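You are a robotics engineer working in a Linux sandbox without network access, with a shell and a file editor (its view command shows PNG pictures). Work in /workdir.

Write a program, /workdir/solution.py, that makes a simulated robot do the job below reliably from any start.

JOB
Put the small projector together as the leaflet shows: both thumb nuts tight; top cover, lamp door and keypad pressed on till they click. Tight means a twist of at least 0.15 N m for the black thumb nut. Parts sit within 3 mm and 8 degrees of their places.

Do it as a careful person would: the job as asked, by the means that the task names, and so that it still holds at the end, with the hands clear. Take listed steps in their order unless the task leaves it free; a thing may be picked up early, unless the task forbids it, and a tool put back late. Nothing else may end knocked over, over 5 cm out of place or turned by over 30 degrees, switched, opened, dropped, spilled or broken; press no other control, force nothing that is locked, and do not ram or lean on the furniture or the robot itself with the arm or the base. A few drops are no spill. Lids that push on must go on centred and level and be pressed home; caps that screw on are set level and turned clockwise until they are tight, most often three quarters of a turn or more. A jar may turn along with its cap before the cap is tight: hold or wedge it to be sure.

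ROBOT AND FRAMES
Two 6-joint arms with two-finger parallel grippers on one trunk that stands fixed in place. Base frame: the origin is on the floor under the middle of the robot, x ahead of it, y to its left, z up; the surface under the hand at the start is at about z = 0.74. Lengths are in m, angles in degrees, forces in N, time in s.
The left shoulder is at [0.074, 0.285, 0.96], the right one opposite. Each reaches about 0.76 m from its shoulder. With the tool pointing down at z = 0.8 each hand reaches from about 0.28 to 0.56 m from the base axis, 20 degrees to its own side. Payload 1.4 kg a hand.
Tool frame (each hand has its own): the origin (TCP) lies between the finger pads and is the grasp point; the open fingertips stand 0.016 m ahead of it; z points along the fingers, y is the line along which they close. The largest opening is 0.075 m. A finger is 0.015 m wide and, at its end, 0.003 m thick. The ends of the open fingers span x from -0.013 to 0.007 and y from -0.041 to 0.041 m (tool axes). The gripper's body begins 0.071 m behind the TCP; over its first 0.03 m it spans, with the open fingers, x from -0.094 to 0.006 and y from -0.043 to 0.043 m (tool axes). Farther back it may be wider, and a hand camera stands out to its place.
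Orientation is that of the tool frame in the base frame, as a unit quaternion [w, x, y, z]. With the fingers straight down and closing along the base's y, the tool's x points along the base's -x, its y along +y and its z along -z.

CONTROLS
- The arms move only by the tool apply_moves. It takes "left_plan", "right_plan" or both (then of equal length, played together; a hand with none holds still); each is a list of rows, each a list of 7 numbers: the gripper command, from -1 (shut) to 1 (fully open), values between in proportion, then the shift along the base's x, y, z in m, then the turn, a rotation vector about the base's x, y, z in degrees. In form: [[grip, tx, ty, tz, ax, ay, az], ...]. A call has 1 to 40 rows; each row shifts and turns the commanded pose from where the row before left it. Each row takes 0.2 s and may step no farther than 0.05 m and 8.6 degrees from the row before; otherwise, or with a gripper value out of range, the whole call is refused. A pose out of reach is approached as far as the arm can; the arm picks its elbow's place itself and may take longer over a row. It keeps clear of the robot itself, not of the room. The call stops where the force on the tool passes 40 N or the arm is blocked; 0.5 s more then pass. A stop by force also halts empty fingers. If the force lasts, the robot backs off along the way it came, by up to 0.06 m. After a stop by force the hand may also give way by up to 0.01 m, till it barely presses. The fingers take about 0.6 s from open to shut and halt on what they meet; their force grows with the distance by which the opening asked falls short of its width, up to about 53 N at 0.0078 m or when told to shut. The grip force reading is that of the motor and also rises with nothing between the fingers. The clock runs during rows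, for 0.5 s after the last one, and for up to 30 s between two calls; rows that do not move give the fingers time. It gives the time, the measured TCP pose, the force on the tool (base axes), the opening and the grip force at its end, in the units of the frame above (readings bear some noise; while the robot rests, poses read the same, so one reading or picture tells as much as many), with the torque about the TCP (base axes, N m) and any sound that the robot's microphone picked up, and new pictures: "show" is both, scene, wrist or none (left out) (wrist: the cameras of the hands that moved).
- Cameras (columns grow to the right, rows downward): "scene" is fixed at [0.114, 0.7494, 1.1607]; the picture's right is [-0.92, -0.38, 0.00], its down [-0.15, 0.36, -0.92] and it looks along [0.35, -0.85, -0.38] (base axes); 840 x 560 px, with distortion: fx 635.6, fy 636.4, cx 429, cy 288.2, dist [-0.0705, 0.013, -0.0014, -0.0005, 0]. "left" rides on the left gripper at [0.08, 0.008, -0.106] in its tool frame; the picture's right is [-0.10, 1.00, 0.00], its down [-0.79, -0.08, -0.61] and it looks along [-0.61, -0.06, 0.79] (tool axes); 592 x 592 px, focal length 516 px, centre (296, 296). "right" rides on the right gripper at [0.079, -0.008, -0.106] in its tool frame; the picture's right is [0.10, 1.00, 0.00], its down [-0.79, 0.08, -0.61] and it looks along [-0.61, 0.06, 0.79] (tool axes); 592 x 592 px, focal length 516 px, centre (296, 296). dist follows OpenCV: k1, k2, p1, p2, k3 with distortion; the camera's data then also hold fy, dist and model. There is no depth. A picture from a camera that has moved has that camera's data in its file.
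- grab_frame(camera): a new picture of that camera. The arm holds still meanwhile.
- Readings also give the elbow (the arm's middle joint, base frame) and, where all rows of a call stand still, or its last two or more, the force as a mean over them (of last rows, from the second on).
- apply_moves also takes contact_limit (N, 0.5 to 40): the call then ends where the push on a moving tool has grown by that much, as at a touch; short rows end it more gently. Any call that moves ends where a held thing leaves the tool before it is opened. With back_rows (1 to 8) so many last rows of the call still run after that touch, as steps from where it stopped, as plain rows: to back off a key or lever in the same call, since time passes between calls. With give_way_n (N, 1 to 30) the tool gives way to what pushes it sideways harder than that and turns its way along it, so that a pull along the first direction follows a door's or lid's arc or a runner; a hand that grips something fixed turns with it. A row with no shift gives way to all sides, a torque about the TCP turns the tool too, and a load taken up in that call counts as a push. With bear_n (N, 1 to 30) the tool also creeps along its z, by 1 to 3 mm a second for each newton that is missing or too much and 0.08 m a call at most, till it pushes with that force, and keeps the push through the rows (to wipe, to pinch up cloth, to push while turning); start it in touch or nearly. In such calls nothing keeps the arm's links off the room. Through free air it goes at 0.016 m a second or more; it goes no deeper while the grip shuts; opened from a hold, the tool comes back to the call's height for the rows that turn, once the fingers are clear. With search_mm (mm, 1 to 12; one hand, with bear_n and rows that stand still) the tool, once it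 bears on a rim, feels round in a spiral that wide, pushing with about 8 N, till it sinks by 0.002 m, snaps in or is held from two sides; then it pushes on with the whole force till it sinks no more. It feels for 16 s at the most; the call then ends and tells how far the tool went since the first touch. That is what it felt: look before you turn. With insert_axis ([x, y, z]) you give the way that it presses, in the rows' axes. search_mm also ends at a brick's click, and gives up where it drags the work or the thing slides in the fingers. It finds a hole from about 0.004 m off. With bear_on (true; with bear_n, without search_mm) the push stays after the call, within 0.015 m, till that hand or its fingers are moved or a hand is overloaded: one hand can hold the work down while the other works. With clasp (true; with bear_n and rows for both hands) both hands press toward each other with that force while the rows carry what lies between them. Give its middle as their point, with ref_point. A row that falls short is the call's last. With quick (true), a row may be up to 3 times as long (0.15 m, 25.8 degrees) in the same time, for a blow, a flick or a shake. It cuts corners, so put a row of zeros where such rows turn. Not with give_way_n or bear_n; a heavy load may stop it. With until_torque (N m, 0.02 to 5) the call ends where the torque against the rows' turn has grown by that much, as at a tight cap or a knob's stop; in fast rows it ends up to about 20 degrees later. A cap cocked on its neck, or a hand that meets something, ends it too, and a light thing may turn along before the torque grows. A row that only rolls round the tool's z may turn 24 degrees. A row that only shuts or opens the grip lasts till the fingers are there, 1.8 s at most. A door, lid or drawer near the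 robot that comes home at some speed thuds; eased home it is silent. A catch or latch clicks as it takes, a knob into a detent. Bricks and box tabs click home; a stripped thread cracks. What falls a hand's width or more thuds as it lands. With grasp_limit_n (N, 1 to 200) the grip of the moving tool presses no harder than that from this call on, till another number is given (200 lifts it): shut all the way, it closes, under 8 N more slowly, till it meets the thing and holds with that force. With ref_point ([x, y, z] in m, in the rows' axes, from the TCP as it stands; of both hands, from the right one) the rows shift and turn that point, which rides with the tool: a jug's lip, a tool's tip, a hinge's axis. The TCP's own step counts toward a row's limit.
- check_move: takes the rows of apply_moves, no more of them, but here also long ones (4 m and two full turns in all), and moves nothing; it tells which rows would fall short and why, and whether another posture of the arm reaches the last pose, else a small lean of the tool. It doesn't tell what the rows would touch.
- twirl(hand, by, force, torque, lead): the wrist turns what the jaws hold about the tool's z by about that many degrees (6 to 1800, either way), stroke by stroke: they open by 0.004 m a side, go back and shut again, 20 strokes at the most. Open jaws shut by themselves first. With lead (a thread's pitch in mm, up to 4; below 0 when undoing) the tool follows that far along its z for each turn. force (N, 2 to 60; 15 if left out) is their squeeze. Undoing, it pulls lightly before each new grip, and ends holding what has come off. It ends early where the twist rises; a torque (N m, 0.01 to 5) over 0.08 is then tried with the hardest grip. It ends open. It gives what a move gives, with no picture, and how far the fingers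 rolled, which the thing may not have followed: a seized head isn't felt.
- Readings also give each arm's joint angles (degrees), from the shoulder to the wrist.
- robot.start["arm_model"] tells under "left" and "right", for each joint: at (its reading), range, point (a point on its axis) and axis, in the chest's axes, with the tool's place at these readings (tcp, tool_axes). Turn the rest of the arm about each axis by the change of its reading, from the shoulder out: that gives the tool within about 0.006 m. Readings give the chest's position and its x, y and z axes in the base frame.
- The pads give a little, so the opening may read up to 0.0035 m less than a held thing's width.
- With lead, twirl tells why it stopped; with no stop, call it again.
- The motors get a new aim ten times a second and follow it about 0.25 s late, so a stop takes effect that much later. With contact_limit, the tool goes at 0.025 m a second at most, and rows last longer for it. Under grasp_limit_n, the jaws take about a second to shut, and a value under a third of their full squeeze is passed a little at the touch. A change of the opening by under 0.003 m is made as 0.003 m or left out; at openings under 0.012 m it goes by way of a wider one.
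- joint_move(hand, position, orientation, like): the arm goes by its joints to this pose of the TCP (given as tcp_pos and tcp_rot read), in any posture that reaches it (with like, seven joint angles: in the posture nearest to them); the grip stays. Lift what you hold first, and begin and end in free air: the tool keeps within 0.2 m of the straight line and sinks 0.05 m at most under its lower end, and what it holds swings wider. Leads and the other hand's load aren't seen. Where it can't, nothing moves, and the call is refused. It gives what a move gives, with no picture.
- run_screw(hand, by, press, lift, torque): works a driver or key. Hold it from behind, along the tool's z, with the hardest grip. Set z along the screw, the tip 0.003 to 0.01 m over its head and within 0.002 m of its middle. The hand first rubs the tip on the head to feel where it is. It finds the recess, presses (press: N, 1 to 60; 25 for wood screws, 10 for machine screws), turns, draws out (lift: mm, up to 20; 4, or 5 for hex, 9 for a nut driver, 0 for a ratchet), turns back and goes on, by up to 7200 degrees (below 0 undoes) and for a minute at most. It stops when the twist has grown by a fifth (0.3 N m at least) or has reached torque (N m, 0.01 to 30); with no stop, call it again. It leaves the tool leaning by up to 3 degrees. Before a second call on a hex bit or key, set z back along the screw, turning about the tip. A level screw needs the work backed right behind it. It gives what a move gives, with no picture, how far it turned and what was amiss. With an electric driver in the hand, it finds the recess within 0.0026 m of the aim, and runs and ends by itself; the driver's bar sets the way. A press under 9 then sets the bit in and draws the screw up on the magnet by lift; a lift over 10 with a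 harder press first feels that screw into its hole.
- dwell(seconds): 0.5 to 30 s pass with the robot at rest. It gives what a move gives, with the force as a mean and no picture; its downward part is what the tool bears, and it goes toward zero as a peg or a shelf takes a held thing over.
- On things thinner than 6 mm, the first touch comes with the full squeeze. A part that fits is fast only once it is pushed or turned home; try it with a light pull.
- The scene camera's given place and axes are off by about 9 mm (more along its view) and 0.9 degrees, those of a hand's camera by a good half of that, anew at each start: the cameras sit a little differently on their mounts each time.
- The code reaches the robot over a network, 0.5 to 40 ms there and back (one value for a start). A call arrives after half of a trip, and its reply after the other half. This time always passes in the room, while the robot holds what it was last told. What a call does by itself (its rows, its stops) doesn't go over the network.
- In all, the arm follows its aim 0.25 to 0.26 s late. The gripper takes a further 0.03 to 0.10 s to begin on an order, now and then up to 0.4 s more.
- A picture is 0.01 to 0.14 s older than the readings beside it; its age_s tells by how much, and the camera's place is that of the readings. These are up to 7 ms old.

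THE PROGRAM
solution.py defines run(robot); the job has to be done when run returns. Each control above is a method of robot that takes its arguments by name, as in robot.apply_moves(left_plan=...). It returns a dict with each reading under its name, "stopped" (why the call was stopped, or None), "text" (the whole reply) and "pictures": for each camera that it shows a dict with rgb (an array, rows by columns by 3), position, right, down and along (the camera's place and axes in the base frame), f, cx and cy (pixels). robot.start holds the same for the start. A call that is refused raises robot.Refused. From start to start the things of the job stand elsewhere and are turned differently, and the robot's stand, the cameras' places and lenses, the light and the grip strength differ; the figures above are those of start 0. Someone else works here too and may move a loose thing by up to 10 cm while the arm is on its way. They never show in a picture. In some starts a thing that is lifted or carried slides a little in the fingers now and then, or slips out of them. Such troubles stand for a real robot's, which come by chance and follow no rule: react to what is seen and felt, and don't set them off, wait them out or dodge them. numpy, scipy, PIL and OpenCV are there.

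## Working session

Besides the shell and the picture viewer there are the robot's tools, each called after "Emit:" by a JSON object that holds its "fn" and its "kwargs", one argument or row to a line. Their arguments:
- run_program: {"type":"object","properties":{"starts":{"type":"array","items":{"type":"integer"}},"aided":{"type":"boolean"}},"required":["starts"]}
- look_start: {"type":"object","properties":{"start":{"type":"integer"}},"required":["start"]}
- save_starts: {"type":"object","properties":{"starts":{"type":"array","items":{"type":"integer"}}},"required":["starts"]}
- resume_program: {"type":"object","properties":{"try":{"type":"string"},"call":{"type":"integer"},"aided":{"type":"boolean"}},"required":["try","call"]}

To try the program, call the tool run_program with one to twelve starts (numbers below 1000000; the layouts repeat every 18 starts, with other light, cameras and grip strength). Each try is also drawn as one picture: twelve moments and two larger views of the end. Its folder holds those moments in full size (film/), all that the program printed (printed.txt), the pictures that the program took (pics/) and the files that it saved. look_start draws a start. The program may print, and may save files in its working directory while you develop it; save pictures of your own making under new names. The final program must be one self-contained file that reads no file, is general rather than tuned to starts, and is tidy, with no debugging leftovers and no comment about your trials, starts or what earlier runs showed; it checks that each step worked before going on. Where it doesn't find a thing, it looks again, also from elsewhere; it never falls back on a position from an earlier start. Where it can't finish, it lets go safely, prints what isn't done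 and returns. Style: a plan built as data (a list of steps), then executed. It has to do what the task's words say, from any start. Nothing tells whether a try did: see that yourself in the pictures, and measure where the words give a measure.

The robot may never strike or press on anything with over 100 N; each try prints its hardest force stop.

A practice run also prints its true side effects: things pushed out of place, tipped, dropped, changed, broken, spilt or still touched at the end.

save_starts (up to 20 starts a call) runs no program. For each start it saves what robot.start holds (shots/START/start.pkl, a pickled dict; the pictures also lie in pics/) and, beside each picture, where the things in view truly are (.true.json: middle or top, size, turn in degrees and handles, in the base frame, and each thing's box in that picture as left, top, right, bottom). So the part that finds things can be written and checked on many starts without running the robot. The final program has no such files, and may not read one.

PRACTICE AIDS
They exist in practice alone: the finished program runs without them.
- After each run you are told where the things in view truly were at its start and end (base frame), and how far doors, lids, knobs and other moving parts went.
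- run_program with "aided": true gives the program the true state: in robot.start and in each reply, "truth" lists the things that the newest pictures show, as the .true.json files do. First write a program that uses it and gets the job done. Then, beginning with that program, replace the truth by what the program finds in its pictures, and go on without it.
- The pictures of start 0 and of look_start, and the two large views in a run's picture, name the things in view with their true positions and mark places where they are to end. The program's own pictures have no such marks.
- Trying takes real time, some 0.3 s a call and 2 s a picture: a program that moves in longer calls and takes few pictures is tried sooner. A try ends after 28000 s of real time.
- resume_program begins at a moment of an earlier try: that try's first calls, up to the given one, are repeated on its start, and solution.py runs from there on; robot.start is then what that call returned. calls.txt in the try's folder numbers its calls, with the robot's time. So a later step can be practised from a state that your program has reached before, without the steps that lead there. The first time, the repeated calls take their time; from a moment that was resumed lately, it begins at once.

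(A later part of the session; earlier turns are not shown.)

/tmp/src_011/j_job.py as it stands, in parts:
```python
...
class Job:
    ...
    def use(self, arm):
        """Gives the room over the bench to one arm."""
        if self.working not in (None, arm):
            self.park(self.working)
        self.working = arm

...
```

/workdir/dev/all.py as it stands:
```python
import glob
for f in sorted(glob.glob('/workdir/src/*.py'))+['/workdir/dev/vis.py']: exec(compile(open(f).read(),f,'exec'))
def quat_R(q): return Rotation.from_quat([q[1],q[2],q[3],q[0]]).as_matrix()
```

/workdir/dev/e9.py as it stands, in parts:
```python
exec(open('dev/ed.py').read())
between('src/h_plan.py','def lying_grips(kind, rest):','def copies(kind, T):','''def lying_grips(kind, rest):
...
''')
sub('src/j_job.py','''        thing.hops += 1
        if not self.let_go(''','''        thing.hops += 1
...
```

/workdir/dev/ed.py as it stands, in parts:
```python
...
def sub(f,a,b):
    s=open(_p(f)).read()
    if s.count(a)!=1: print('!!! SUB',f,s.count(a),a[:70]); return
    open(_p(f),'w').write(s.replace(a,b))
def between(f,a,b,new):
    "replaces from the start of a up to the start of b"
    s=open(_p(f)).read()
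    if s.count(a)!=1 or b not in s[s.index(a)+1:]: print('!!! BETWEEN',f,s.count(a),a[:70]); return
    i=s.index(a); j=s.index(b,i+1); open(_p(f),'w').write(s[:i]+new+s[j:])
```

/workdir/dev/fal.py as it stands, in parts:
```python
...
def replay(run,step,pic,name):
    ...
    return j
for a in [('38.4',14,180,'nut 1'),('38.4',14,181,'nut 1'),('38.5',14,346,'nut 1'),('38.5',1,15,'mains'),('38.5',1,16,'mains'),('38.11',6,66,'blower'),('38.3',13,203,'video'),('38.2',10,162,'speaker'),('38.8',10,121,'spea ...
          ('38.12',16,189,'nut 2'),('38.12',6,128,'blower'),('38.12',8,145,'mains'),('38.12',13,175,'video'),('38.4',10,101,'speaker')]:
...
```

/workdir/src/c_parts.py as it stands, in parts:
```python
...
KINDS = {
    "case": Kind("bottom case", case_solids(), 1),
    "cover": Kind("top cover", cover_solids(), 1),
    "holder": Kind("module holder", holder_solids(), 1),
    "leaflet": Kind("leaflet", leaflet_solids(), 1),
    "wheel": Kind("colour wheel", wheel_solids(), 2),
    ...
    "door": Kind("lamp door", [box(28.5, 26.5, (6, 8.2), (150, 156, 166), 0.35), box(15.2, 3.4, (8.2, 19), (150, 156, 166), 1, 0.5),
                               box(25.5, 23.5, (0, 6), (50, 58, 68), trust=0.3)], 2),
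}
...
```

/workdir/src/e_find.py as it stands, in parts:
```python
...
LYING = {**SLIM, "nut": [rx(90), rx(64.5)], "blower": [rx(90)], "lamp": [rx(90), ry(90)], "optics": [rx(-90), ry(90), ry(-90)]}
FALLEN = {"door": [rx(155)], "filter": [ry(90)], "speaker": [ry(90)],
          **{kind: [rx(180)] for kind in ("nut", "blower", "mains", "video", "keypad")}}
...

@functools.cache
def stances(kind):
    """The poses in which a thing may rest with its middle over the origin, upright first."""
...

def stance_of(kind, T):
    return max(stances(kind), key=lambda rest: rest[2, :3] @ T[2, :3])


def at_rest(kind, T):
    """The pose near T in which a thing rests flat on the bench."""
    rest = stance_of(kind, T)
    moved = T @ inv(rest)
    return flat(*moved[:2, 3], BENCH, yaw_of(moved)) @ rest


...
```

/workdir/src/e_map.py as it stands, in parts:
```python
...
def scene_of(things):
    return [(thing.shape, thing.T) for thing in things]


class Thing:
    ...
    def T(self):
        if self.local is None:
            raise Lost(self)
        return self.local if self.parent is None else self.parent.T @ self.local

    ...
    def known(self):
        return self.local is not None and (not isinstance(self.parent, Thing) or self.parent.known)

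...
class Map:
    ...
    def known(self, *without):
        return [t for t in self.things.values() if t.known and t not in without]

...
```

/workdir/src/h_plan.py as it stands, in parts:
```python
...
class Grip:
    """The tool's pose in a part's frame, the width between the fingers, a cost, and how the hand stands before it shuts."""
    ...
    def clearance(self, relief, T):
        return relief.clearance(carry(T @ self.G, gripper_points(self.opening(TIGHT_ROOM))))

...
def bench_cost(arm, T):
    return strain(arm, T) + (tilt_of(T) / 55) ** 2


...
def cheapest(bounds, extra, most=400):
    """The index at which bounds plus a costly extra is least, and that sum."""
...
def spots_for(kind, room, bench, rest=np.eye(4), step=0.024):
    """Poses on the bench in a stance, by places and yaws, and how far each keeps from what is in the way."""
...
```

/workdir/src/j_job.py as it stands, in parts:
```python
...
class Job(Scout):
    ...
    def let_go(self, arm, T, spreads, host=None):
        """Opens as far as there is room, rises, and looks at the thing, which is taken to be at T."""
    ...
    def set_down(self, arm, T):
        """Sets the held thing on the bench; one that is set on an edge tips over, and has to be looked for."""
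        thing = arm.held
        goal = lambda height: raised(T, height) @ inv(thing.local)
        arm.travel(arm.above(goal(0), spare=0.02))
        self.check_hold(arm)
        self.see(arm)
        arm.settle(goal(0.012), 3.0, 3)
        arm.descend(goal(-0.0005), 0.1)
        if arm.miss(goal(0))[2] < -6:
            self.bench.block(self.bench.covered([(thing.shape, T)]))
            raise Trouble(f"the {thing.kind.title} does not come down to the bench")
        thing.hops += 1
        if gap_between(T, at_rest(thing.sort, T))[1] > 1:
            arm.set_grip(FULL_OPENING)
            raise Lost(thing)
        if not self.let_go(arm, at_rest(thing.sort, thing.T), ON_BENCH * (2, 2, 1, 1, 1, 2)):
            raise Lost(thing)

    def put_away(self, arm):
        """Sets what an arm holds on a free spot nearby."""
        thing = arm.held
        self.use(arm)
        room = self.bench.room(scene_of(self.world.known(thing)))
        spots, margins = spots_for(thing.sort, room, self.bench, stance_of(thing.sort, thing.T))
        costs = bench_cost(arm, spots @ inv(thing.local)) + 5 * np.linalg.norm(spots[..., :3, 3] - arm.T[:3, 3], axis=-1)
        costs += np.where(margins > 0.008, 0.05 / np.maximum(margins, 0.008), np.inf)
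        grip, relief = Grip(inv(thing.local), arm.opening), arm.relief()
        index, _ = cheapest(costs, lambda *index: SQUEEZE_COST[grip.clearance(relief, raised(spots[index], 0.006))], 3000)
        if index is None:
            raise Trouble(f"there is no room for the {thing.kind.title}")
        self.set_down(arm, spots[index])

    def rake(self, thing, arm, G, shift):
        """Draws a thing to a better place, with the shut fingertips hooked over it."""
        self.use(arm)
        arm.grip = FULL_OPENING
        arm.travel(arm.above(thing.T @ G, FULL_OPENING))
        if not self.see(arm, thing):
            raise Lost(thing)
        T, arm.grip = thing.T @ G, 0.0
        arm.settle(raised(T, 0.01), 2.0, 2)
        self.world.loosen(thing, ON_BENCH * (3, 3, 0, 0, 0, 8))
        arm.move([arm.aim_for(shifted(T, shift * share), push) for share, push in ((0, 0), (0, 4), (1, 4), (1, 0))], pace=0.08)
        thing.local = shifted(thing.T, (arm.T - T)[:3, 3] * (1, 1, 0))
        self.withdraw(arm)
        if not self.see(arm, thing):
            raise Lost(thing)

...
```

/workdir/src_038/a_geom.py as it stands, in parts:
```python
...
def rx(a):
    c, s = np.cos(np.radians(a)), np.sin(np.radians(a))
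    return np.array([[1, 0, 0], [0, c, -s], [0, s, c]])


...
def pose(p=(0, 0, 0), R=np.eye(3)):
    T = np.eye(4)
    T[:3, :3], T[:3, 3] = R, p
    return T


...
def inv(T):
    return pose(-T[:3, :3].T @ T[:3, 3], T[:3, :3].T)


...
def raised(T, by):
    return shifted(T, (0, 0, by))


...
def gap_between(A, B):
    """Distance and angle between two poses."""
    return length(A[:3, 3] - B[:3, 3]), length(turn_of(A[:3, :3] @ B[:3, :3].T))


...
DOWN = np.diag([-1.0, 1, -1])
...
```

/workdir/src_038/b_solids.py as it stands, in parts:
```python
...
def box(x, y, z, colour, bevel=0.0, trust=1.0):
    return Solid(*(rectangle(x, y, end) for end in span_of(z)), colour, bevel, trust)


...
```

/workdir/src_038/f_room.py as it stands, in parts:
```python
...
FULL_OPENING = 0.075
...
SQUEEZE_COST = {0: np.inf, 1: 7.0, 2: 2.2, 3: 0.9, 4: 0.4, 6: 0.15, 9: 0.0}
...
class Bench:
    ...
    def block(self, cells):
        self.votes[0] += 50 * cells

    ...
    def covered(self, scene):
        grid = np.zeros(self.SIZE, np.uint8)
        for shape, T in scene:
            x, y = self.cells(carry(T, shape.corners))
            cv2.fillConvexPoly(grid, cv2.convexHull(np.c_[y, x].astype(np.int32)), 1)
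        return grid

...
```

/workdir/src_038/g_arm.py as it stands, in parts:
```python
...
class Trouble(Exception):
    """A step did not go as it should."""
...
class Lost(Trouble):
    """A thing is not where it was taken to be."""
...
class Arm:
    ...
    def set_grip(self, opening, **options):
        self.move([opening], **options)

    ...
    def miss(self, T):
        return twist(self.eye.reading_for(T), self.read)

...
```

```bash
cd /workdir; cat dev/tr.sh; for s in 2 4 10 12; do echo == $s; grep -E "STEP|NOW|PICK|SET|FAILED|cannot|RAKE|BLOCK" runs/039_start$s/trace.txt | awk '/STEP 2 /{p=1} p' | cut -c1-110 | sed -e 's/  */ /g' | awk '{$1="";printf "%s%s", ($2=="STEP"?"\n":";"), $0}' | sed -e 's/ at \[[^]]*\]//g; s/ call [0-9]*//; s/SET [a-z]* *[12]* *\[[^]]*\] -*[0-9]*/SET/g; s/PICK [a-z]* *[12]* /PICK /g' | cut -c1-620; echo; done
```

```text
#!/bin/sh
# tr.sh run start from to [width]: trace lines between two times
awk -v a=$3 -v b=$4 '$1+0>=a && $1+0<=b' /workdir/runs/$(printf %03d $1)_start$2/trace.txt | sed 's/the commanded pose is now the measured one//; s/(the readings are from after the stop)//' | cut -c1-${5:-170}
== 2

 STEP 2 upset mains; PICK right tilt 56 w 13; SET lean 115
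 STEP 3 right mains; NOW mains lean 180 []; PICK right tilt 56 w 50; SET lean 75; NOW mains lean 0 [('mains board', 0), ('video board', 0), ('board spacer', 0), ('board spacer', 0)]
 STEP 4 upset blower; PICK right tilt 52 w 46; SET lean 102; PICK right tilt 34 w 46; SET lean 115
 STEP 5 right blower; NOW blower lean 179 [('lamp blower', 180)]; PICK right tilt 45 w 46; SET lean 93; NOW blower lean 90 [('lamp blower', 90)]; PICK right tilt 20 w 16; SET lean 90; NOW blower lean 90 [('lamp blower', 90)]; PICK right tilt 56 w 46; SET lean 0; NOW blower lean 87 [('lamp blower', 90)]; NOW blower lean 178 [('lamp blower', 157)]; PICK right tilt -1 w 46; NOW blower lean 178 [('lamp blower', 157)]; PICK right tilt -1 w 46; NOW blower lean 178 [('lamp blower', 157)]; PICK right tilt 19 w 46; NOW blower lean 177 [('lamp blower', 157)]; PICK right tilt 54 w 46; SET lean 81; NOW blower lean 0 [('lamp 
 STEP 6 upset video; PICK left tilt 54 w 23; SET lean 115
 STEP 7 right video; NOW video lean 180 []; PICK left tilt 44 w 44; SET lean 75; NOW video lean 0 [('mains board', 0), ('video board', 0), ('board spacer', 0), ('board spacer', 0)]
 STEP 8 upset nut 1; PICK right tilt 56 w 22; SET lean 90; PICK right tilt -0 w 23; SET lean 125; PICK right tilt 56 w 22
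 STEP 9 right nut 1; NOW nut 1 lean 180 [('black thumb nut', 180), ('black thumb nut', 0)]; PICK right tilt 50 w 23; NOW nut 1 lean 180 [('black thumb nut', 180), ('black thumb nut', 0)]; PICK right tilt 50 w 23; NOW nut 1 lean 180 [('black thumb nut', 180), ('black thumb nut', 0)]; PICK right tilt 20 w 23; SET lean 180; NOW nut 1 lean 180 []; PICK right tilt 50 w 23; SET lean 93; NOW nut 1 lean 90 [('black thumb nut', 90), ('black thumb nut', 0)]; PICK right tilt 0 w 23; SET lean 90; NOW nut 1 lean 90 [('black thumb nut', 90), ('black thumb nut', 0)]; PICK right tilt -34 w 23; SET lean 0; NOW nut 1 lean 0 [('bla
 STEP 10 upset keypad; PICK left tilt 50 w 49; SET lean 90; BLOCK 61; SET lean 0; PICK left tilt 50 w 49; SET lean 90; PICK left tilt 50 w 31; SET lean 90; PICK left tilt 50 w 49; SET lean 90; PICK left tilt 50 w 31; SET lean 90
 STEP 11 right keypad; NOW keypad lean 0 []
 STEP 12 upset door; PICK left tilt 56 w 7; SET lean 102; PICK left tilt 56 w 7; PICK left tilt 56 w 7; PICK left tilt 56 w 7; PICK left tilt 56 w 7; PICK left tilt 56 w 7; PICK left tilt 56 w 7; PICK left tilt 56 w 7; PICK left tilt 56 w 7; FAILED upset door the lamp door is not where it was
 STEP 13 right door; NOW door lean 0 []
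 STEP 99 take the hands clear

== 4

 STEP 2 upset mains; PICK right tilt 56 w 13; SET lean 115
 STEP 3 right mains; NOW mains lean 180 [('mains board', 138), ('video board', 0), ('board spacer', 0), ('board spacer', 0; RAKE mains [ 606.6 -597.5 762.5] 12.60804107862414; NOW mains lean 180 [('mains board', 180), ('video board', 0), ('board spacer', 0), ('board spacer', 0; RAKE mains [ 611.3 -602.5 762.5] 97.01026362245385; NOW mains lean 180 [('mains board', 179), ('video board', 0), ('board spacer', 0), ('board spacer', 0; RAKE mains [ 597.2 -581.1 762.5] 104.76482491575584; NOW mains lean 180 [('mains board', 180), ('video board', 0), ('board spacer', 0), ('board spacer', 0; RAKE mains [ 610.9 -580.7 762.
 STEP 4 upset blower; PICK right tilt 46 w 46; SET lean 96; PICK left tilt -0 w 46; SET lean 135
 STEP 5 right blower; NOW blower lean 180 []; PICK left tilt 50 w 46; SET lean 87; NOW blower lean 90 [('lamp blower', 90)]; PICK left tilt -40 w 46; SET lean 0; NOW blower lean 0 [('lamp blower', 180)]
 STEP 6 upset video; PICK right tilt 44 w 23; SET lean 102
 STEP 7 right video; NOW video lean 180 [('mains board', 180), ('video board', 180), ('board spacer', 0), ('board spacer',; RAKE video [ 630.4 -176.9 756. ] -6.29870978943873; NOW video lean 180 []; RAKE video [ 605.3 -180.5 756.1] -31.81792236259274; NOW video lean 180 [('mains board', 180), ('video board', 180), ('board spacer', 0), ('board spacer',; RAKE video [ 617.9 -199.2 756. ] -20.88189311577338; NOW video lean 180 []; RAKE video [ 634.2 -198.3 756. ] -5.689664881233397; NOW video lean 180 [('mains board', 180), ('video board', 180), ('board spacer', 0), ('board spacer',; RAKE video [ 648.5 -193.1 756. ] 
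 STEP 8 upset nut 1; FAILED upset nut 1 there is no room for the video board
 STEP 9 right nut 1; NOW nut 1 lean 0 [('black thumb nut', 0), ('black thumb nut', 0)]
 STEP 10 upset keypad; FAILED upset keypad there is no room for the video board
 STEP 11 right keypad; NOW keypad lean 0 []
 STEP 12 upset door; FAILED upset door there is no room for the video board
 STEP 13 right door; NOW door lean 0 []
 STEP 99 take the hands clear

== 10

 STEP 2 upset mains; PICK right tilt 54 w 13; SET lean 115
 STEP 3 right mains; NOW mains lean 180 []; PICK right tilt 0 w 50; SET lean 180; NOW mains lean 180 []; PICK right tilt -44 w 50; SET lean 72; NOW mains lean 0 [('mains board', 0), ('video board', 0), ('board spacer', 0), ('board spacer', 0)]
 STEP 4 upset blower; PICK left tilt 56 w 46; SET lean 108; PICK left tilt -40 w 46; SET lean 180
 STEP 5 right blower; NOW blower lean 180 [('lamp blower', 180)]; PICK left tilt 50 w 46; SET lean 87; NOW blower lean 90 [('lamp blower', 90)]; PICK left tilt -40 w 46; SET lean 0; NOW blower lean 0 [('lamp blower', 0)]
 STEP 6 upset video; PICK right tilt 54 w 23; SET lean 115
 STEP 7 right video; NOW video lean 180 [('mains board', 0), ('video board', 180), ('board spacer', 0), ('board spacer', 0; PICK right tilt 44 w 44; SET lean 75; NOW video lean 0 [('mains board', 0), ('video board', 0), ('board spacer', 0), ('board spacer', 0)]
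 STEP 8 upset nut 1; PICK right tilt 56 w 22; SET lean 90; cannot upset nut 1
 STEP 9 right nut 1; NOW nut 1 lean 0 [('black thumb nut', 0), ('black thumb nut', 90)]
 STEP 10 upset keypad; PICK left tilt 56 w 31; SET lean 96; PICK right tilt 50 w 31; SET lean 90; PICK right tilt 50 w 31; SET lean 90; PICK right tilt 50 w 31; SET lean 90; PICK right tilt 50 w 31; SET lean 90
 STEP 11 right keypad; NOW keypad lean 0 []
 STEP 12 upset door; PICK left tilt 56 w 7; SET lean 102; PICK right tilt 56 w 7; SET lean 102; PICK right tilt 52 w 30; PICK right tilt 54 w 7; PICK right tilt 54 w 7; PICK right tilt 54 w 7; PICK right tilt 54 w 7; PICK right tilt 54 w 7; PICK right tilt 54 w 7; FAILED upset door the lamp door is not where it was
 STEP 13 right door; NOW door lean 0 []
 STEP 99 take the hands clear

== 12

 STEP 2 upset mains; PICK right tilt 56 w 13; SET lean 108; FAILED upset mains the mains board is nowhere to be seen
 STEP 3 right mains; FAILED right mains the mains board is nowhere to be seen
 STEP 4 upset blower; PICK right tilt 56 w 46; SET lean 108; PICK right tilt -20 w 46; SET lean 155
 STEP 5 right blower; NOW blower lean 180 [('lamp blower', 180)]; PICK right tilt 50 w 46; SET lean 87; NOW blower lean 90 [('lamp blower', 90)]; PICK right tilt -40 w 46; SET lean 0; NOW blower lean 0 [('lamp blower', 0)]
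 STEP 6 upset video; PICK left tilt 54 w 23; SET lean 115
 STEP 7 right video; NOW video lean 180 [('mains board', 120), ('video board', 180), ('board spacer', 0), ('board spacer',; PICK left tilt 44 w 44; SET lean 75; NOW video lean 0 [('mains board', 120), ('video board', 0), ('board spacer', 0), ('board spacer', 0)]
 STEP 8 upset nut 1; PICK right tilt 56 w 22; SET lean 90; PICK right tilt -20 w 23; SET lean 155
 STEP 9 right nut 1; NOW nut 1 lean 180 [('black thumb nut', 0), ('black thumb nut', 180)]; PICK right tilt 50 w 23; SET lean 93; NOW nut 1 lean 90 [('black thumb nut', 0), ('black thumb nut', 90)]; PICK right tilt 50 w 23; SET lean 0; NOW nut 1 lean 0 [('black thumb nut', 0), ('black thumb nut', 0)]
 STEP 10 upset keypad; PICK left tilt 50 w 49; SET lean 90; BLOCK 59; FAILED upset keypad there is no room for the keypad
 STEP 11 right keypad; NOW keypad lean 94 []; SET lean 21; NOW keypad lean 0 []
 STEP 12 upset door; PICK left tilt 56 w 7; SET lean 102; PICK left tilt 54 w 7; SET lean 102; PICK right tilt 56 w 30; PICK right tilt 56 w 30; PICK right tilt 56 w 30; PICK right tilt 56 w 30; PICK right tilt 56 w 30; PICK right tilt 56 w 30; PICK right tilt 56 w 30; FAILED upset door the lamp door is not where it was
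 STEP 13 right door; NOW door lean 0 []
 STEP 99 take the hands clear
```

```bash
cd /workdir && awk '/STEP 12 /{p=1} p' runs/039_start2/trace.txt | cut -c1-150 | head -42; echo; awk '/STEP 12 /{p=1} p' runs/039_start10/trace.txt | grep -E "PICK|scan|closed" | cut -c1-120 | head -16;  awk '/STEP 12 /{p=1} p' runs/039_start12/trace.txt | grep -E "PICK|scan|closed" | cut -c1-120 | head -14
```

```text
1034.0 STEP 12 upset door call 714
1034.0   PICK door left at [410.6 157.6] tilt 56 w 7 
1040.9     see#152 case 0.62/0.66/61 d2.3,0.2 | cover 0.43/0.43/273 d1.0,0.2 | optics 0.99/0.98/114 s12 d1.5,0.3 | door 0.66/0.50/482 d1.5,0.2 | balla
1045.8     settled [ 0.2 -1.   0.2 -0.4 -0.1 -0.2] 5s
1046.8     descended [ 1.7 -1.6 -0.1 -0.3 -0.2 -0.2]
1047.9     closed 5.9 51.6
1048.7     see#153 door 0.68/0.49/322 d0.4,0.6 | case 0.53/0.54/73 d1.4,0.1 | cover 0.45/0.39/152 d0.2,0.0 | optics 0.95/0.90/261 d0.8,0.1 | ballast 0
1048.7   SET door [426.4 201. ] 75 lean 102
1055.7     see#154 door 0.61/0.60/313 d0.3,0.1 | nut 2 0.96/0.93/117 d1.2,0.1 | spacer 2 0.99/0.99/110 s10 d1.9,0.4
1057.3     settled [ 0.   0.2 -0.7  0.4 -0.2  0.4] 2s
1058.5     descended [-0.3  0.3 -1.1  0.4 -0.2  0.4]
1059.6   TROUBLE the lamp door is not where it was
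1059.6   RECOVER door
1059.6   FORGET door
1061.1   FIND door ['door']
1061.1     scan#155 left nut 2:1.8 door:1.5 spacer 2:1.8 | missing 0
1061.1   PICK door left at [416.4 156.3] tilt 56 w 7 
1070.1     see#156 case 0.33/0.38/147 d0.3,0.1 REJ | door 0.24/0.18/477 s15 d3.1,0.5 REJ | fan 0.98/0.97/136 d0.0,0.0 | speaker 0.52/0.57/73 d0.0,0.0
1070.1   TROUBLE the lamp door is not where it was
1070.1   RECOVER door
1070.1   FORGET door
1071.6   FIND door ['door']
1071.6     scan#157 left wheel:2.3 lamp:2.3 case:2.3 nut 1:1.6 spacer 1:1.8 speaker:1.6 fan:1.9 holder:2.8 blower:1.7 filter:2.7 nut 2:1.8 | missing 1
1076.6     scan#158 left mains:1.4 wheel:2.3 nut 1:1.6 optics:1.9 holder:2.8 nut 2:1.8 door:1.7 speaker:1.6 blower:1.7 case:2.3 filter:2.7 lamp:2.3 sp
1076.6   PICK door left at [418.  152.4] tilt 56 w 7 
1084.9     see#159 case 0.31/0.35/163 d0.6,0.1 REJ | door 0.18/0.10/478 d1.9,0.3 REJ | fan 0.98/0.97/137 d0.1,0.0 | speaker 0.49/0.55/70 d0.2,0.0
1084.9   TROUBLE the lamp door is not where it was
1084.9   RECOVER door
1084.9   FORGET door
1086.4   FIND door ['door']
1086.4     scan#160 left wheel:2.3 lamp:2.3 case:2.3 nut 1:1.6 spacer 1:1.8 speaker:1.6 fan:1.9 holder:2.8 blower:1.7 filter:2.7 nut 2:1.8 | missing 1
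1091.4     scan#161 left mains:1.4 wheel:2.3 case:2.3 nut 1:1.6 optics:1.9 holder:2.8 filter:2.7 nut 2:1.8 lamp:2.3 door:1.7 spacer 1:1.8 speaker:1.6 
1091.4   PICK door left at [417.8 152.5] tilt 56 w 7 
1099.7     see#162 case 0.33/0.38/164 d0.7,0.2 REJ | door 0.17/0.10/513 d2.0,0.4 REJ | fan 0.90/0.85/136 d0.1,0.0 | speaker 0.55/0.59/86 d0.3,0.0
1099.7   TROUBLE the lamp door is not where it was
1099.7   RECOVER door
1099.7   FORGET door
1101.2   FIND door ['door']
1101.2     scan#163 left wheel:2.3 lamp:2.3 case:2.3 nut 1:1.6 spacer 1:1.8 speaker:1.6 fan:1.9 holder:2.8 blower:1.7 filter:2.7 nut 2:1.8 | missing 1
1106.1     scan#164 left mains:1.4 wheel:2.3 nut 1:1.6 optics:1.9 holder:2.8 nut 2:1.8 door:1.7 speaker:1.6 blower:1.7 case:2.3 filter:2.7 lamp:2.3 sp
1106.1   PICK door left at [417.9 152.4] tilt 56 w 7 
1114.4     see#165 case 0.32/0.36/151 d0.6,0.1 REJ | door 0.21/0.16/512 s9 d2.3,0.3 REJ | fan 0.91/0.85/136 d0.1,0.0 | speaker 0.39/0.45/85 d0.0,0.0

 693.9   PICK door left at [426.1 383.4] tilt 56 w 7 
 712.6     closed 6.2 52.7
 726.7     scan#93 left door:2.6 spacer 1:1.9 cover:3.1 | missing 0
 726.7   PICK door right at [308.3 279.1] tilt 56 w 7 
 746.6     closed 5.9 52.4
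 763.0     scan#97 right video:2.3 mains:2.1 holder:2.5 door:1.6 | missing 0
 763.0   PICK door right at [ 504.9 -474.7] tilt 52 w 30 
 774.5     scan#99 right video:2.3 | missing 1
 780.3     scan#100 right video:2.3 mains:2.1 wheel:1.7 optics:1.5 holder:2.5 lamp:2.4 door:1.9 speaker:1.9 ballast:1.8 
 780.3   PICK door right at [ 507.7 -472.1] tilt 54 w 7 
 790.0     scan#102 right video:2.3 | missing 1
 796.2     scan#103 right video:2.3 mains:2.1 wheel:1.7 optics:1.5 holder:2.5 lamp:2.4 door:1.9 speaker:1.9 ballast:1.8 
 796.2   PICK door right at [ 507.8 -472. ] tilt 54 w 7 
 806.0     scan#105 right video:2.3 | missing 1
 812.2     scan#106 right video:2.3 mains:2.1 wheel:1.7 optics:1.5 holder:2.5 lamp:2.4 door:1.9 speaker:1.9 ballast:1.8 
 812.2   PICK door right at [ 507.9 -472.1] tilt 54 w 7 
1101.0   PICK door left at [391.6 302.7] tilt 56 w 7 
1115.3     closed 6.0 49.0
1128.2     scan#183 left video:2.2 door:2.5 cover:3.0 | missing 0
1128.2   PICK door left at [365.6 301.6] tilt 54 w 7 
1140.4     closed 6.0 49.3
1153.2     scan#187 left video:2.2 door:1.8 cover:3.0 | missing 0
1153.2   PICK door right at [385.  227.2] tilt 56 w 30 
1172.4     scan#189 right nut 2:1.6 keypad:2.3 cover:3.0 | missing 1
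1177.4     scan#190 right video:2.2 case:2.4 door:2.1 keypad:2.3 nut 2:1.6 cover:3.0 | missing 0
1177.4   PICK door right at [385.7 238.3] tilt 56 w 30 
1187.3     scan#192 right nut 2:1.6 keypad:2.3 cover:3.0 | missing 1
1192.3     scan#193 right video:2.2 case:2.4 door:2.0 keypad:2.3 nut 2:1.6 cover:3.0 | missing 0
1192.3   PICK door right at [385.5 238.1] tilt 56 w 30 
1201.2     scan#195 right nut 2:1.6 keypad:2.3 cover:3.0 | missing 1
```

```bash
cd /workdir && python dev/show.py 39.2 156 158 39.10:99 39.10:100 39.12:189 39.12:190 -c=3 -z=0.75 "-box=(0,0,592,592)"
```

```text
(no output)
```

View /workdir/v/s.jpg

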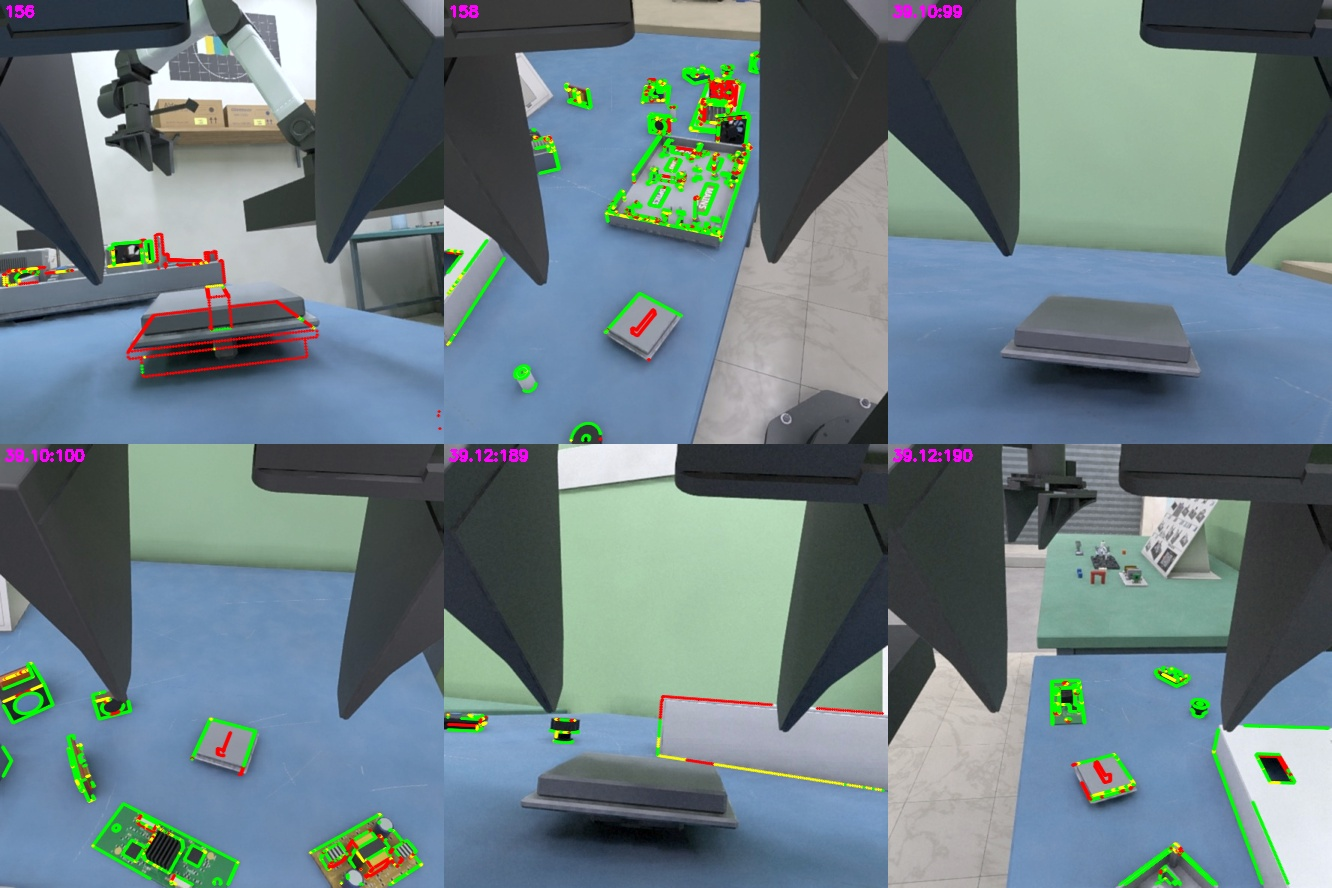

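```bash
cd /workdir && for s in 2 12; do awk '/STEP 10 /{p=1} p' runs/039_start$s/trace.txt | cut -c1-170 | head -19; echo; done; awk '/STEP 7 /{p=1} p' runs/039_start4/trace.txt | cut -c1-150 | grep -A22 "PICK" | head -26
```

```text
 882.6 STEP 10 upset keypad call 605
 882.6   PICK keypad left at [399.8  77.8] tilt 50 w 49 
 893.8     see#131 case 0.83/0.81/450 d0.9,0.2 | cover 0.72/0.68/222 d0.5,0.1 | optics 0.93/0.88/286 d0.7,0.1 | door 0.89/0.86/154 d0.5,0.2 | keypad 0.77/0.69/511 d0.6,0.
 898.7     settled [-0.  -0.5 -0.5 -0.   0.2  0.2] 5s
 899.4     descended [ 0.9 -1.1  0.3 -0.1 -0.1  0.3]
 900.6     closed 48.0 43.1
 901.3     see#132 keypad 0.49/0.48/347 d0.4,0.6 | case 0.53/0.48/132 d1.3,0.1 | cover 0.50/0.49/188 d0.1,0.0 | optics 0.89/0.86/233 d0.4,0.1 | door 0.77/0.72/229 d0.6,0.
 901.3   SET keypad [520. 318.] 180 lean 90
 907.6     see#133 keypad 0.50/0.46/329 d0.7,1.7 | video 0.89/0.81/321 d2.3,0.2 | nut 2 0.93/0.89/86 d0.7,0.1 | spacer 2 1.00/1.00/83 d0.4,0.2
 909.2     settled [-0.2  2.1 -0.6  0.2  0.1  0.6] 2s
 911.3     descended [-2.2  1.  -7.   0.2  0.4  0.7]
 911.3   BLOCK 61
 911.3   TROUBLE the keypad does not come down to the bench
 911.3   RECOVER None
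 912.9   SET keypad [640. 360.] -75 lean 0
 919.4     see#134 keypad~ 0.74/0.73/214 d2.6,12.0
 921.7     settled [ 0.8  0.5 -3.   0.5 -0.6 -0. ] 2s
 923.8     descended [ 0.9  1.  -3.7  0.6 -1.   0.1]
 926.8     see#135 keypad 0.58/0.54/299 s12 d1.8,6.4

1036.1 STEP 10 upset keypad call 692
1036.1   PICK keypad left at [345.5 224.6] tilt 50 w 49 
1051.0     see#173 case 0.63/0.65/190 d2.4,0.2 | lamp 0.96/0.95/58 d1.2,0.1 | door 0.90/0.87/96 d0.7,0.2 | fan 0.81/0.72/194 d0.4,0.0 | blower 0.87/0.89/42 d0.7,0.1 | fil
1057.6     settled [ 1.8 -0.1  0.5 -0.3 -0.2 -0.2] 7s
1058.4     descended [ 0.1 -0.4  0.5  0.3  0.1  0.3]
1059.5     closed 48.2 45.2
1060.2     see#174 keypad~ 0.79/0.61/212 d4.5,18.1 | case 0.51/0.54/149 d2.0,0.2 | optics 0.36/0.19/171 d0.3,0.0 REJ | lamp 0.92/0.90/65 d0.3,0.0 | door 0.57/0.37/193 d0.
1060.2   SET keypad [448. 402.] 0 lean 90
1071.8     see#175 keypad~ 0.61/0.52/330 s9 d14.4,4.1 | video 0.82/0.81/295 d2.3,0.2
1073.7     settled [-0.8  0.1 -0.1  0.2  0.2  0.2] 2s
1075.7     descended [-1.9  1.4 -8.9  1.2  0.6 -0. ]
1075.7   BLOCK 59
1075.7   TROUBLE the keypad does not come down to the bench
1075.7   RECOVER None
1076.9   TROUBLE there is no room for the keypad
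1076.9   RECOVER None
1077.8   TROUBLE there is no room for the keypad
1077.8   RECOVER None
1078.8   TROUBLE there is no room for the keypad

 703.6   PICK video right at [ 630.3 -117.9] tilt 44 w 44 
 708.1     see#90 case 0.32/0.37/133 s9 d2.7,0.1 REJ | cover 0.86/0.85/108 d1.1,0.1 | video 0.97/0.94/347 d3.7,0.3 | spacer 2 0.92/0.88/59 d1.1,0.4
 712.9     settled [ 0.6 -0.4 -0.5 -0.  -0.4  0.3] 5s
 713.7     descended [ 1.3  0.6  2.6  0.  -0.6  0.3]
 715.3     closed 43.2 26.1
 716.5     see#91 video 0.88/0.86/384 d0.5,0.2 | case 0.18/0.23/141 d1.8,0.0 REJ | cover 0.95/0.95/170 d1.8,0.2 | spacer 2 0.94/0.88/101 d1.2,0.2
 716.5   SET video [ 627.5 -173. ] -105 lean 75
 725.5     see#92 video 0.91/0.89/385 d0.3,0.1 | case 0.31/0.19/413 d3.5,0.2 REJ | spacer 2 1.00/1.00/65 d2.8,0.2
 728.8     settled [-1.  -0.3 -1.1  0.2  0.2 -0.3] 3s
 730.9     descended [-3.2 -0.3 -6.6 -0.2  0.9 -0.3]
 730.9   BLOCK 104
 730.9   TROUBLE the video board does not come down to the bench
 730.9   RECOVER None
 732.4   NOW video lean 75 [('mains board', 180), ('video board', 76), ('board spacer', 0), ('board spacer', 0)]
 732.4     see#93 video 0.91/0.89/380 d0.2,0.0 | case 0.20/0.22/315 d0.9,0.1 REJ | spacer 2 1.00/1.00/75 d1.9,0.1
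 732.4   TROUBLE there is no room for the video board
 732.4   RECOVER None
 733.8   NOW video lean 75 [('mains board', 180), ('video board', 75), ('board spacer', 0), ('board spacer', 0)]
 733.8     see#94 video 0.92/0.89/381 d0.1,0.0 | case 0.16/0.12/326 d1.2,0.1 REJ | spacer 2 1.00/1.00/72 d0.4,0.1
 733.8   TROUBLE there is no room for the video board
 733.8 FAILED right video there is no room for the video board
 733.8   RECOVER ()
 735.2   TROUBLE there is no room for the video board
```

```bash
cd /workdir && cat > dev/e10.py <<'EOF'
exec(open('dev/ed.py').read())
sub('src/e_find.py','"door": [rx(155)]','"door": [rx(180), rx(155)]')
sub('src/c_parts.py','''box(25.5, 23.5, (0, 6), (50, 58, 68), trust=0.3)], 2),''','''box(25.5, 23.5, (0, 6), (50, 58, 68), trust=0.3), box(25, 23, (-0.05, 1), (150, 156, 166), trust=0)], 2),''')
between('src/e_find.py','@functools.cache\ndef stances(kind):','def stance_of(','''def poised(kind, R):
    """The pose in which a thing that is turned so touches the ground, with its middle over the origin."""
    corners = KINDS[kind].shape.corners @ R.T
    middle = (corners.min(0) + corners.max(0)) / 2
    return pose((-middle[0], -middle[1], -corners[:, 2].min() * (R[2, 2] < 1)), R)


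@functools.cache
def stances(kind):
    """The poses in which a thing may rest, upright first."""
    return [poised(kind, R) for R in (np.eye(3), *LYING.get(kind, ()), *FALLEN.get(kind, ()))]


''')
between('src/j_job.py','''        if arm.miss(goal(0))[2] < -6:''','''        if not self.let_go(arm, at_rest''','''        if gap_between(T, at_rest(thing.sort, T))[1] > 1:
            arm.set_grip(FULL_OPENING)
            raise Lost(thing)
        if arm.miss(goal(0))[2] < -6:
            self.bench.block(self.bench.covered([(thing.shape, T)]))
            raise Trouble(f"the {thing.kind.title} does not come down to the bench")
        thing.hops += 1
''')
between('src/j_job.py','''    def put_away(self, arm):''','''    def rake(self''','''    def put_away(self, arm):
        """Sets what an arm holds on a free spot nearby: as it can rest, or else as it hangs in the upright hand."""
        thing = arm.held
        self.use(arm)
        room, grip, relief = self.bench.room(scene_of(self.world.known(thing))), Grip(inv(thing.local), arm.opening), arm.relief()
        for rest in (stance_of(thing.sort, thing.T), poised(thing.sort, DOWN @ thing.local[:3, :3])):
            spots, margins = spots_for(thing.sort, room, self.bench, rest)
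            costs = bench_cost(arm, spots @ grip.G) + 5 * np.linalg.norm(spots[..., :3, 3] - arm.T[:3, 3], axis=-1)
            costs += np.where(margins > 0.008, 0.05 / np.maximum(margins, 0.008), np.inf)
            index, _ = cheapest(costs, lambda *index: SQUEEZE_COST[grip.clearance(relief, raised(spots[index], 0.006))], 3000)
            if index:
                return self.set_down(arm, spots[index])
        raise Trouble(f"there is no room for the {thing.kind.title}")

''')
EOF
python dev/e10.py; sed -n '/def set_down/,/def rake/p' src/j_job.py
python - <<'EOF'
s=open('/workdir/dev/fal.py').read()
s=s[:s.index("for a in [(")]+'''for a in eval(sys.argv[1]):
    try: replay(*a)
    except Exception as e: import traceback; traceback.print_exc(limit=3); print(a)
'''
open('/workdir/dev/fal.py','w').write(s)
EOF
python dev/fal.py "[('39.2',12,i,'door') for i in (155,156,157,158,161)]+[('39.10',12,i,'door') for i in (93,97,99,100)]+[('39.12',12,i,'door') for i in (183,187,189,190)]" -r
```

```text
    def set_down(self, arm, T):
        """Sets the held thing on the bench; one that is set on an edge tips over, and has to be looked for."""
        thing = arm.held
        goal = lambda height: raised(T, height) @ inv(thing.local)
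        arm.travel(arm.above(goal(0), spare=0.02))
        self.check_hold(arm)
        self.see(arm)
        arm.settle(goal(0.012), 3.0, 3)
        arm.descend(goal(-0.0005), 0.1)
        if gap_between(T, at_rest(thing.sort, T))[1] > 1:
            arm.set_grip(FULL_OPENING)
            raise Lost(thing)
        if arm.miss(goal(0))[2] < -6:
            self.bench.block(self.bench.covered([(thing.shape, T)]))
            raise Trouble(f"the {thing.kind.title} does not come down to the bench")
        thing.hops += 1
        if not self.let_go(arm, at_rest(thing.sort, thing.T), ON_BENCH * (2, 2, 1, 1, 1, 2)):
            raise Lost(thing)

    def put_away(self, arm):
        """Sets what an arm holds on a free spot nearby: as it can rest, or else as it hangs in the upright hand."""
        thing = arm.held
        self.use(arm)
        room, grip, relief = self.bench.room(scene_of(self.world.known(thing))), Grip(inv(thing.local), arm.opening), arm.relief()
        for rest in (stance_of(thing.sort, thing.T), poised(thing.sort, DOWN @ thing.local[:3, :3])):
            spots, margins = spots_for(thing.sort, room, self.bench, rest)
            costs = bench_cost(arm, spots @ grip.G) + 5 * np.linalg.norm(spots[..., :3, 3] - arm.T[:3, 3], axis=-1)
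            costs += np.where(margins > 0.008, 0.05 / np.maximum(margins, 0.008), np.inf)
            index, _ = cheapest(costs, lambda *index: SQUEEZE_COST[grip.clearance(relief, raised(spots[index], 0.006))], 3000)
            if index:
                return self.set_down(arm, spots[index])
        raise Trouble(f"there is no room for the {thing.kind.title}")

    def rake(self, thing, arm, G, shift):
39.2 155 door [(180, np.float64(1.49)), (0, np.float64(1.47)), (172, np.float64(1.31)), (152, np.float64(1.19))] (array([416.2, 156.1, 749.5]), 180) 0.9s
   no grip True nut 2 2.6s
39.2 156 door [] False 0.9s
39.2 157 door [] False 0.8s
39.2 158 door [(0, np.float64(1.73)), (0, np.float64(1.63)), (1, np.float64(1.63)), (170, np.float64(1.61)), (179, np.float64(1.61)), (159, np.float64(1.56))] (array([417.9, 152.3, 749.5]), 0) 1.8s
    right tilt 25 w 7 cost 4.4 True [ 476.5 -129.4  800.9] lean 0 tilt 25 0.2s
39.2 161 door [(1, np.float64(1.7)), (159, np.float64(1.64)), (179, np.float64(1.62)), (0, np.float64(1.6)), (1, np.float64(1.6)), (170, np.float64(1.58)), (170, np.float64(1.54)), (180, np.float64(1.25))] (array([417.8, 152.5, 749.5]), 0) 1.7s
    right tilt 25 w 7 cost 4.5 True [ 476.5 -129.4  800.9] lean 0 tilt 25 0.2s
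39.10 93 door [(1, np.float64(2.56)), (1, np.float64(2.55)), (1, np.float64(2.15)), (179, np.float64(2.09)), (179, np.float64(1.93)), (158, np.float64(1.66))] (array([307.9, 278.2, 749.5]), 0) 0.7s
    left tilt -10 w 7 cost 0.9 True [ 332.4 -115.6  801.3] lean 0 tilt -10 0.0s
39.10 97 door [(0, np.float64(1.57)), (180, np.float64(1.57)), (0, np.float64(1.56)), (172, np.float64(1.42)), (0, np.float64(1.31))] (array([ 505.8, -474.2,  749.5]), 180) 0.9s
   no grip True video 2.8s
39.10 99 door [] False 0.5s
39.10 100 door [(1, np.float64(1.85)), (179, np.float64(1.84)), (1, np.float64(1.73)), (178, np.float64(1.65)), (158, np.float64(1.4))] (array([ 507.6, -472. ,  749.5]), 0) 1.0s
    right tilt -0 w 30 cost 0.5 True [ 332.4 -115.6  801.3] lean 0 tilt -0 0.0s
39.12 183 door [(1, np.float64(2.53)), (1, np.float64(2.52)), (180, np.float64(2.03)), (0, np.float64(1.99)), (177, np.float64(1.91)), (180, np.float64(1.64)), (163, np.float64(1.64))] (array([365.5, 301.4, 749.5]), 0) 0.8s
    left tilt -10 w 30 cost 1.8 True [473.8 -24.  800.7] lean 0 tilt -10 0.0s
39.12 187 door [(0, np.float64(1.82)), (180, np.float64(1.79)), (168, np.float64(1.67)), (0, np.float64(1.43)), (169, np.float64(1.32))] (array([384.9, 226.9, 749.6]), 0) 1.0s
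    left tilt -10 w 30 cost 1.8 True [473.8 -24.  800.8] lean 0 tilt -10 0.0s
39.12 189 door [] False 0.3s
39.12 190 door [(5, np.float64(2.06)), (4, np.float64(2.0)), (4, np.float64(1.98)), (180, np.float64(1.96)), (179, np.float64(1.71)), (2, np.float64(1.58))] (array([385.7, 238.3, 749.4]), 0) 1.0s
    left tilt -10 w 30 cost 1.8 True [473.7 -24.1 800.8] lean 0 tilt -10 0.0s
```

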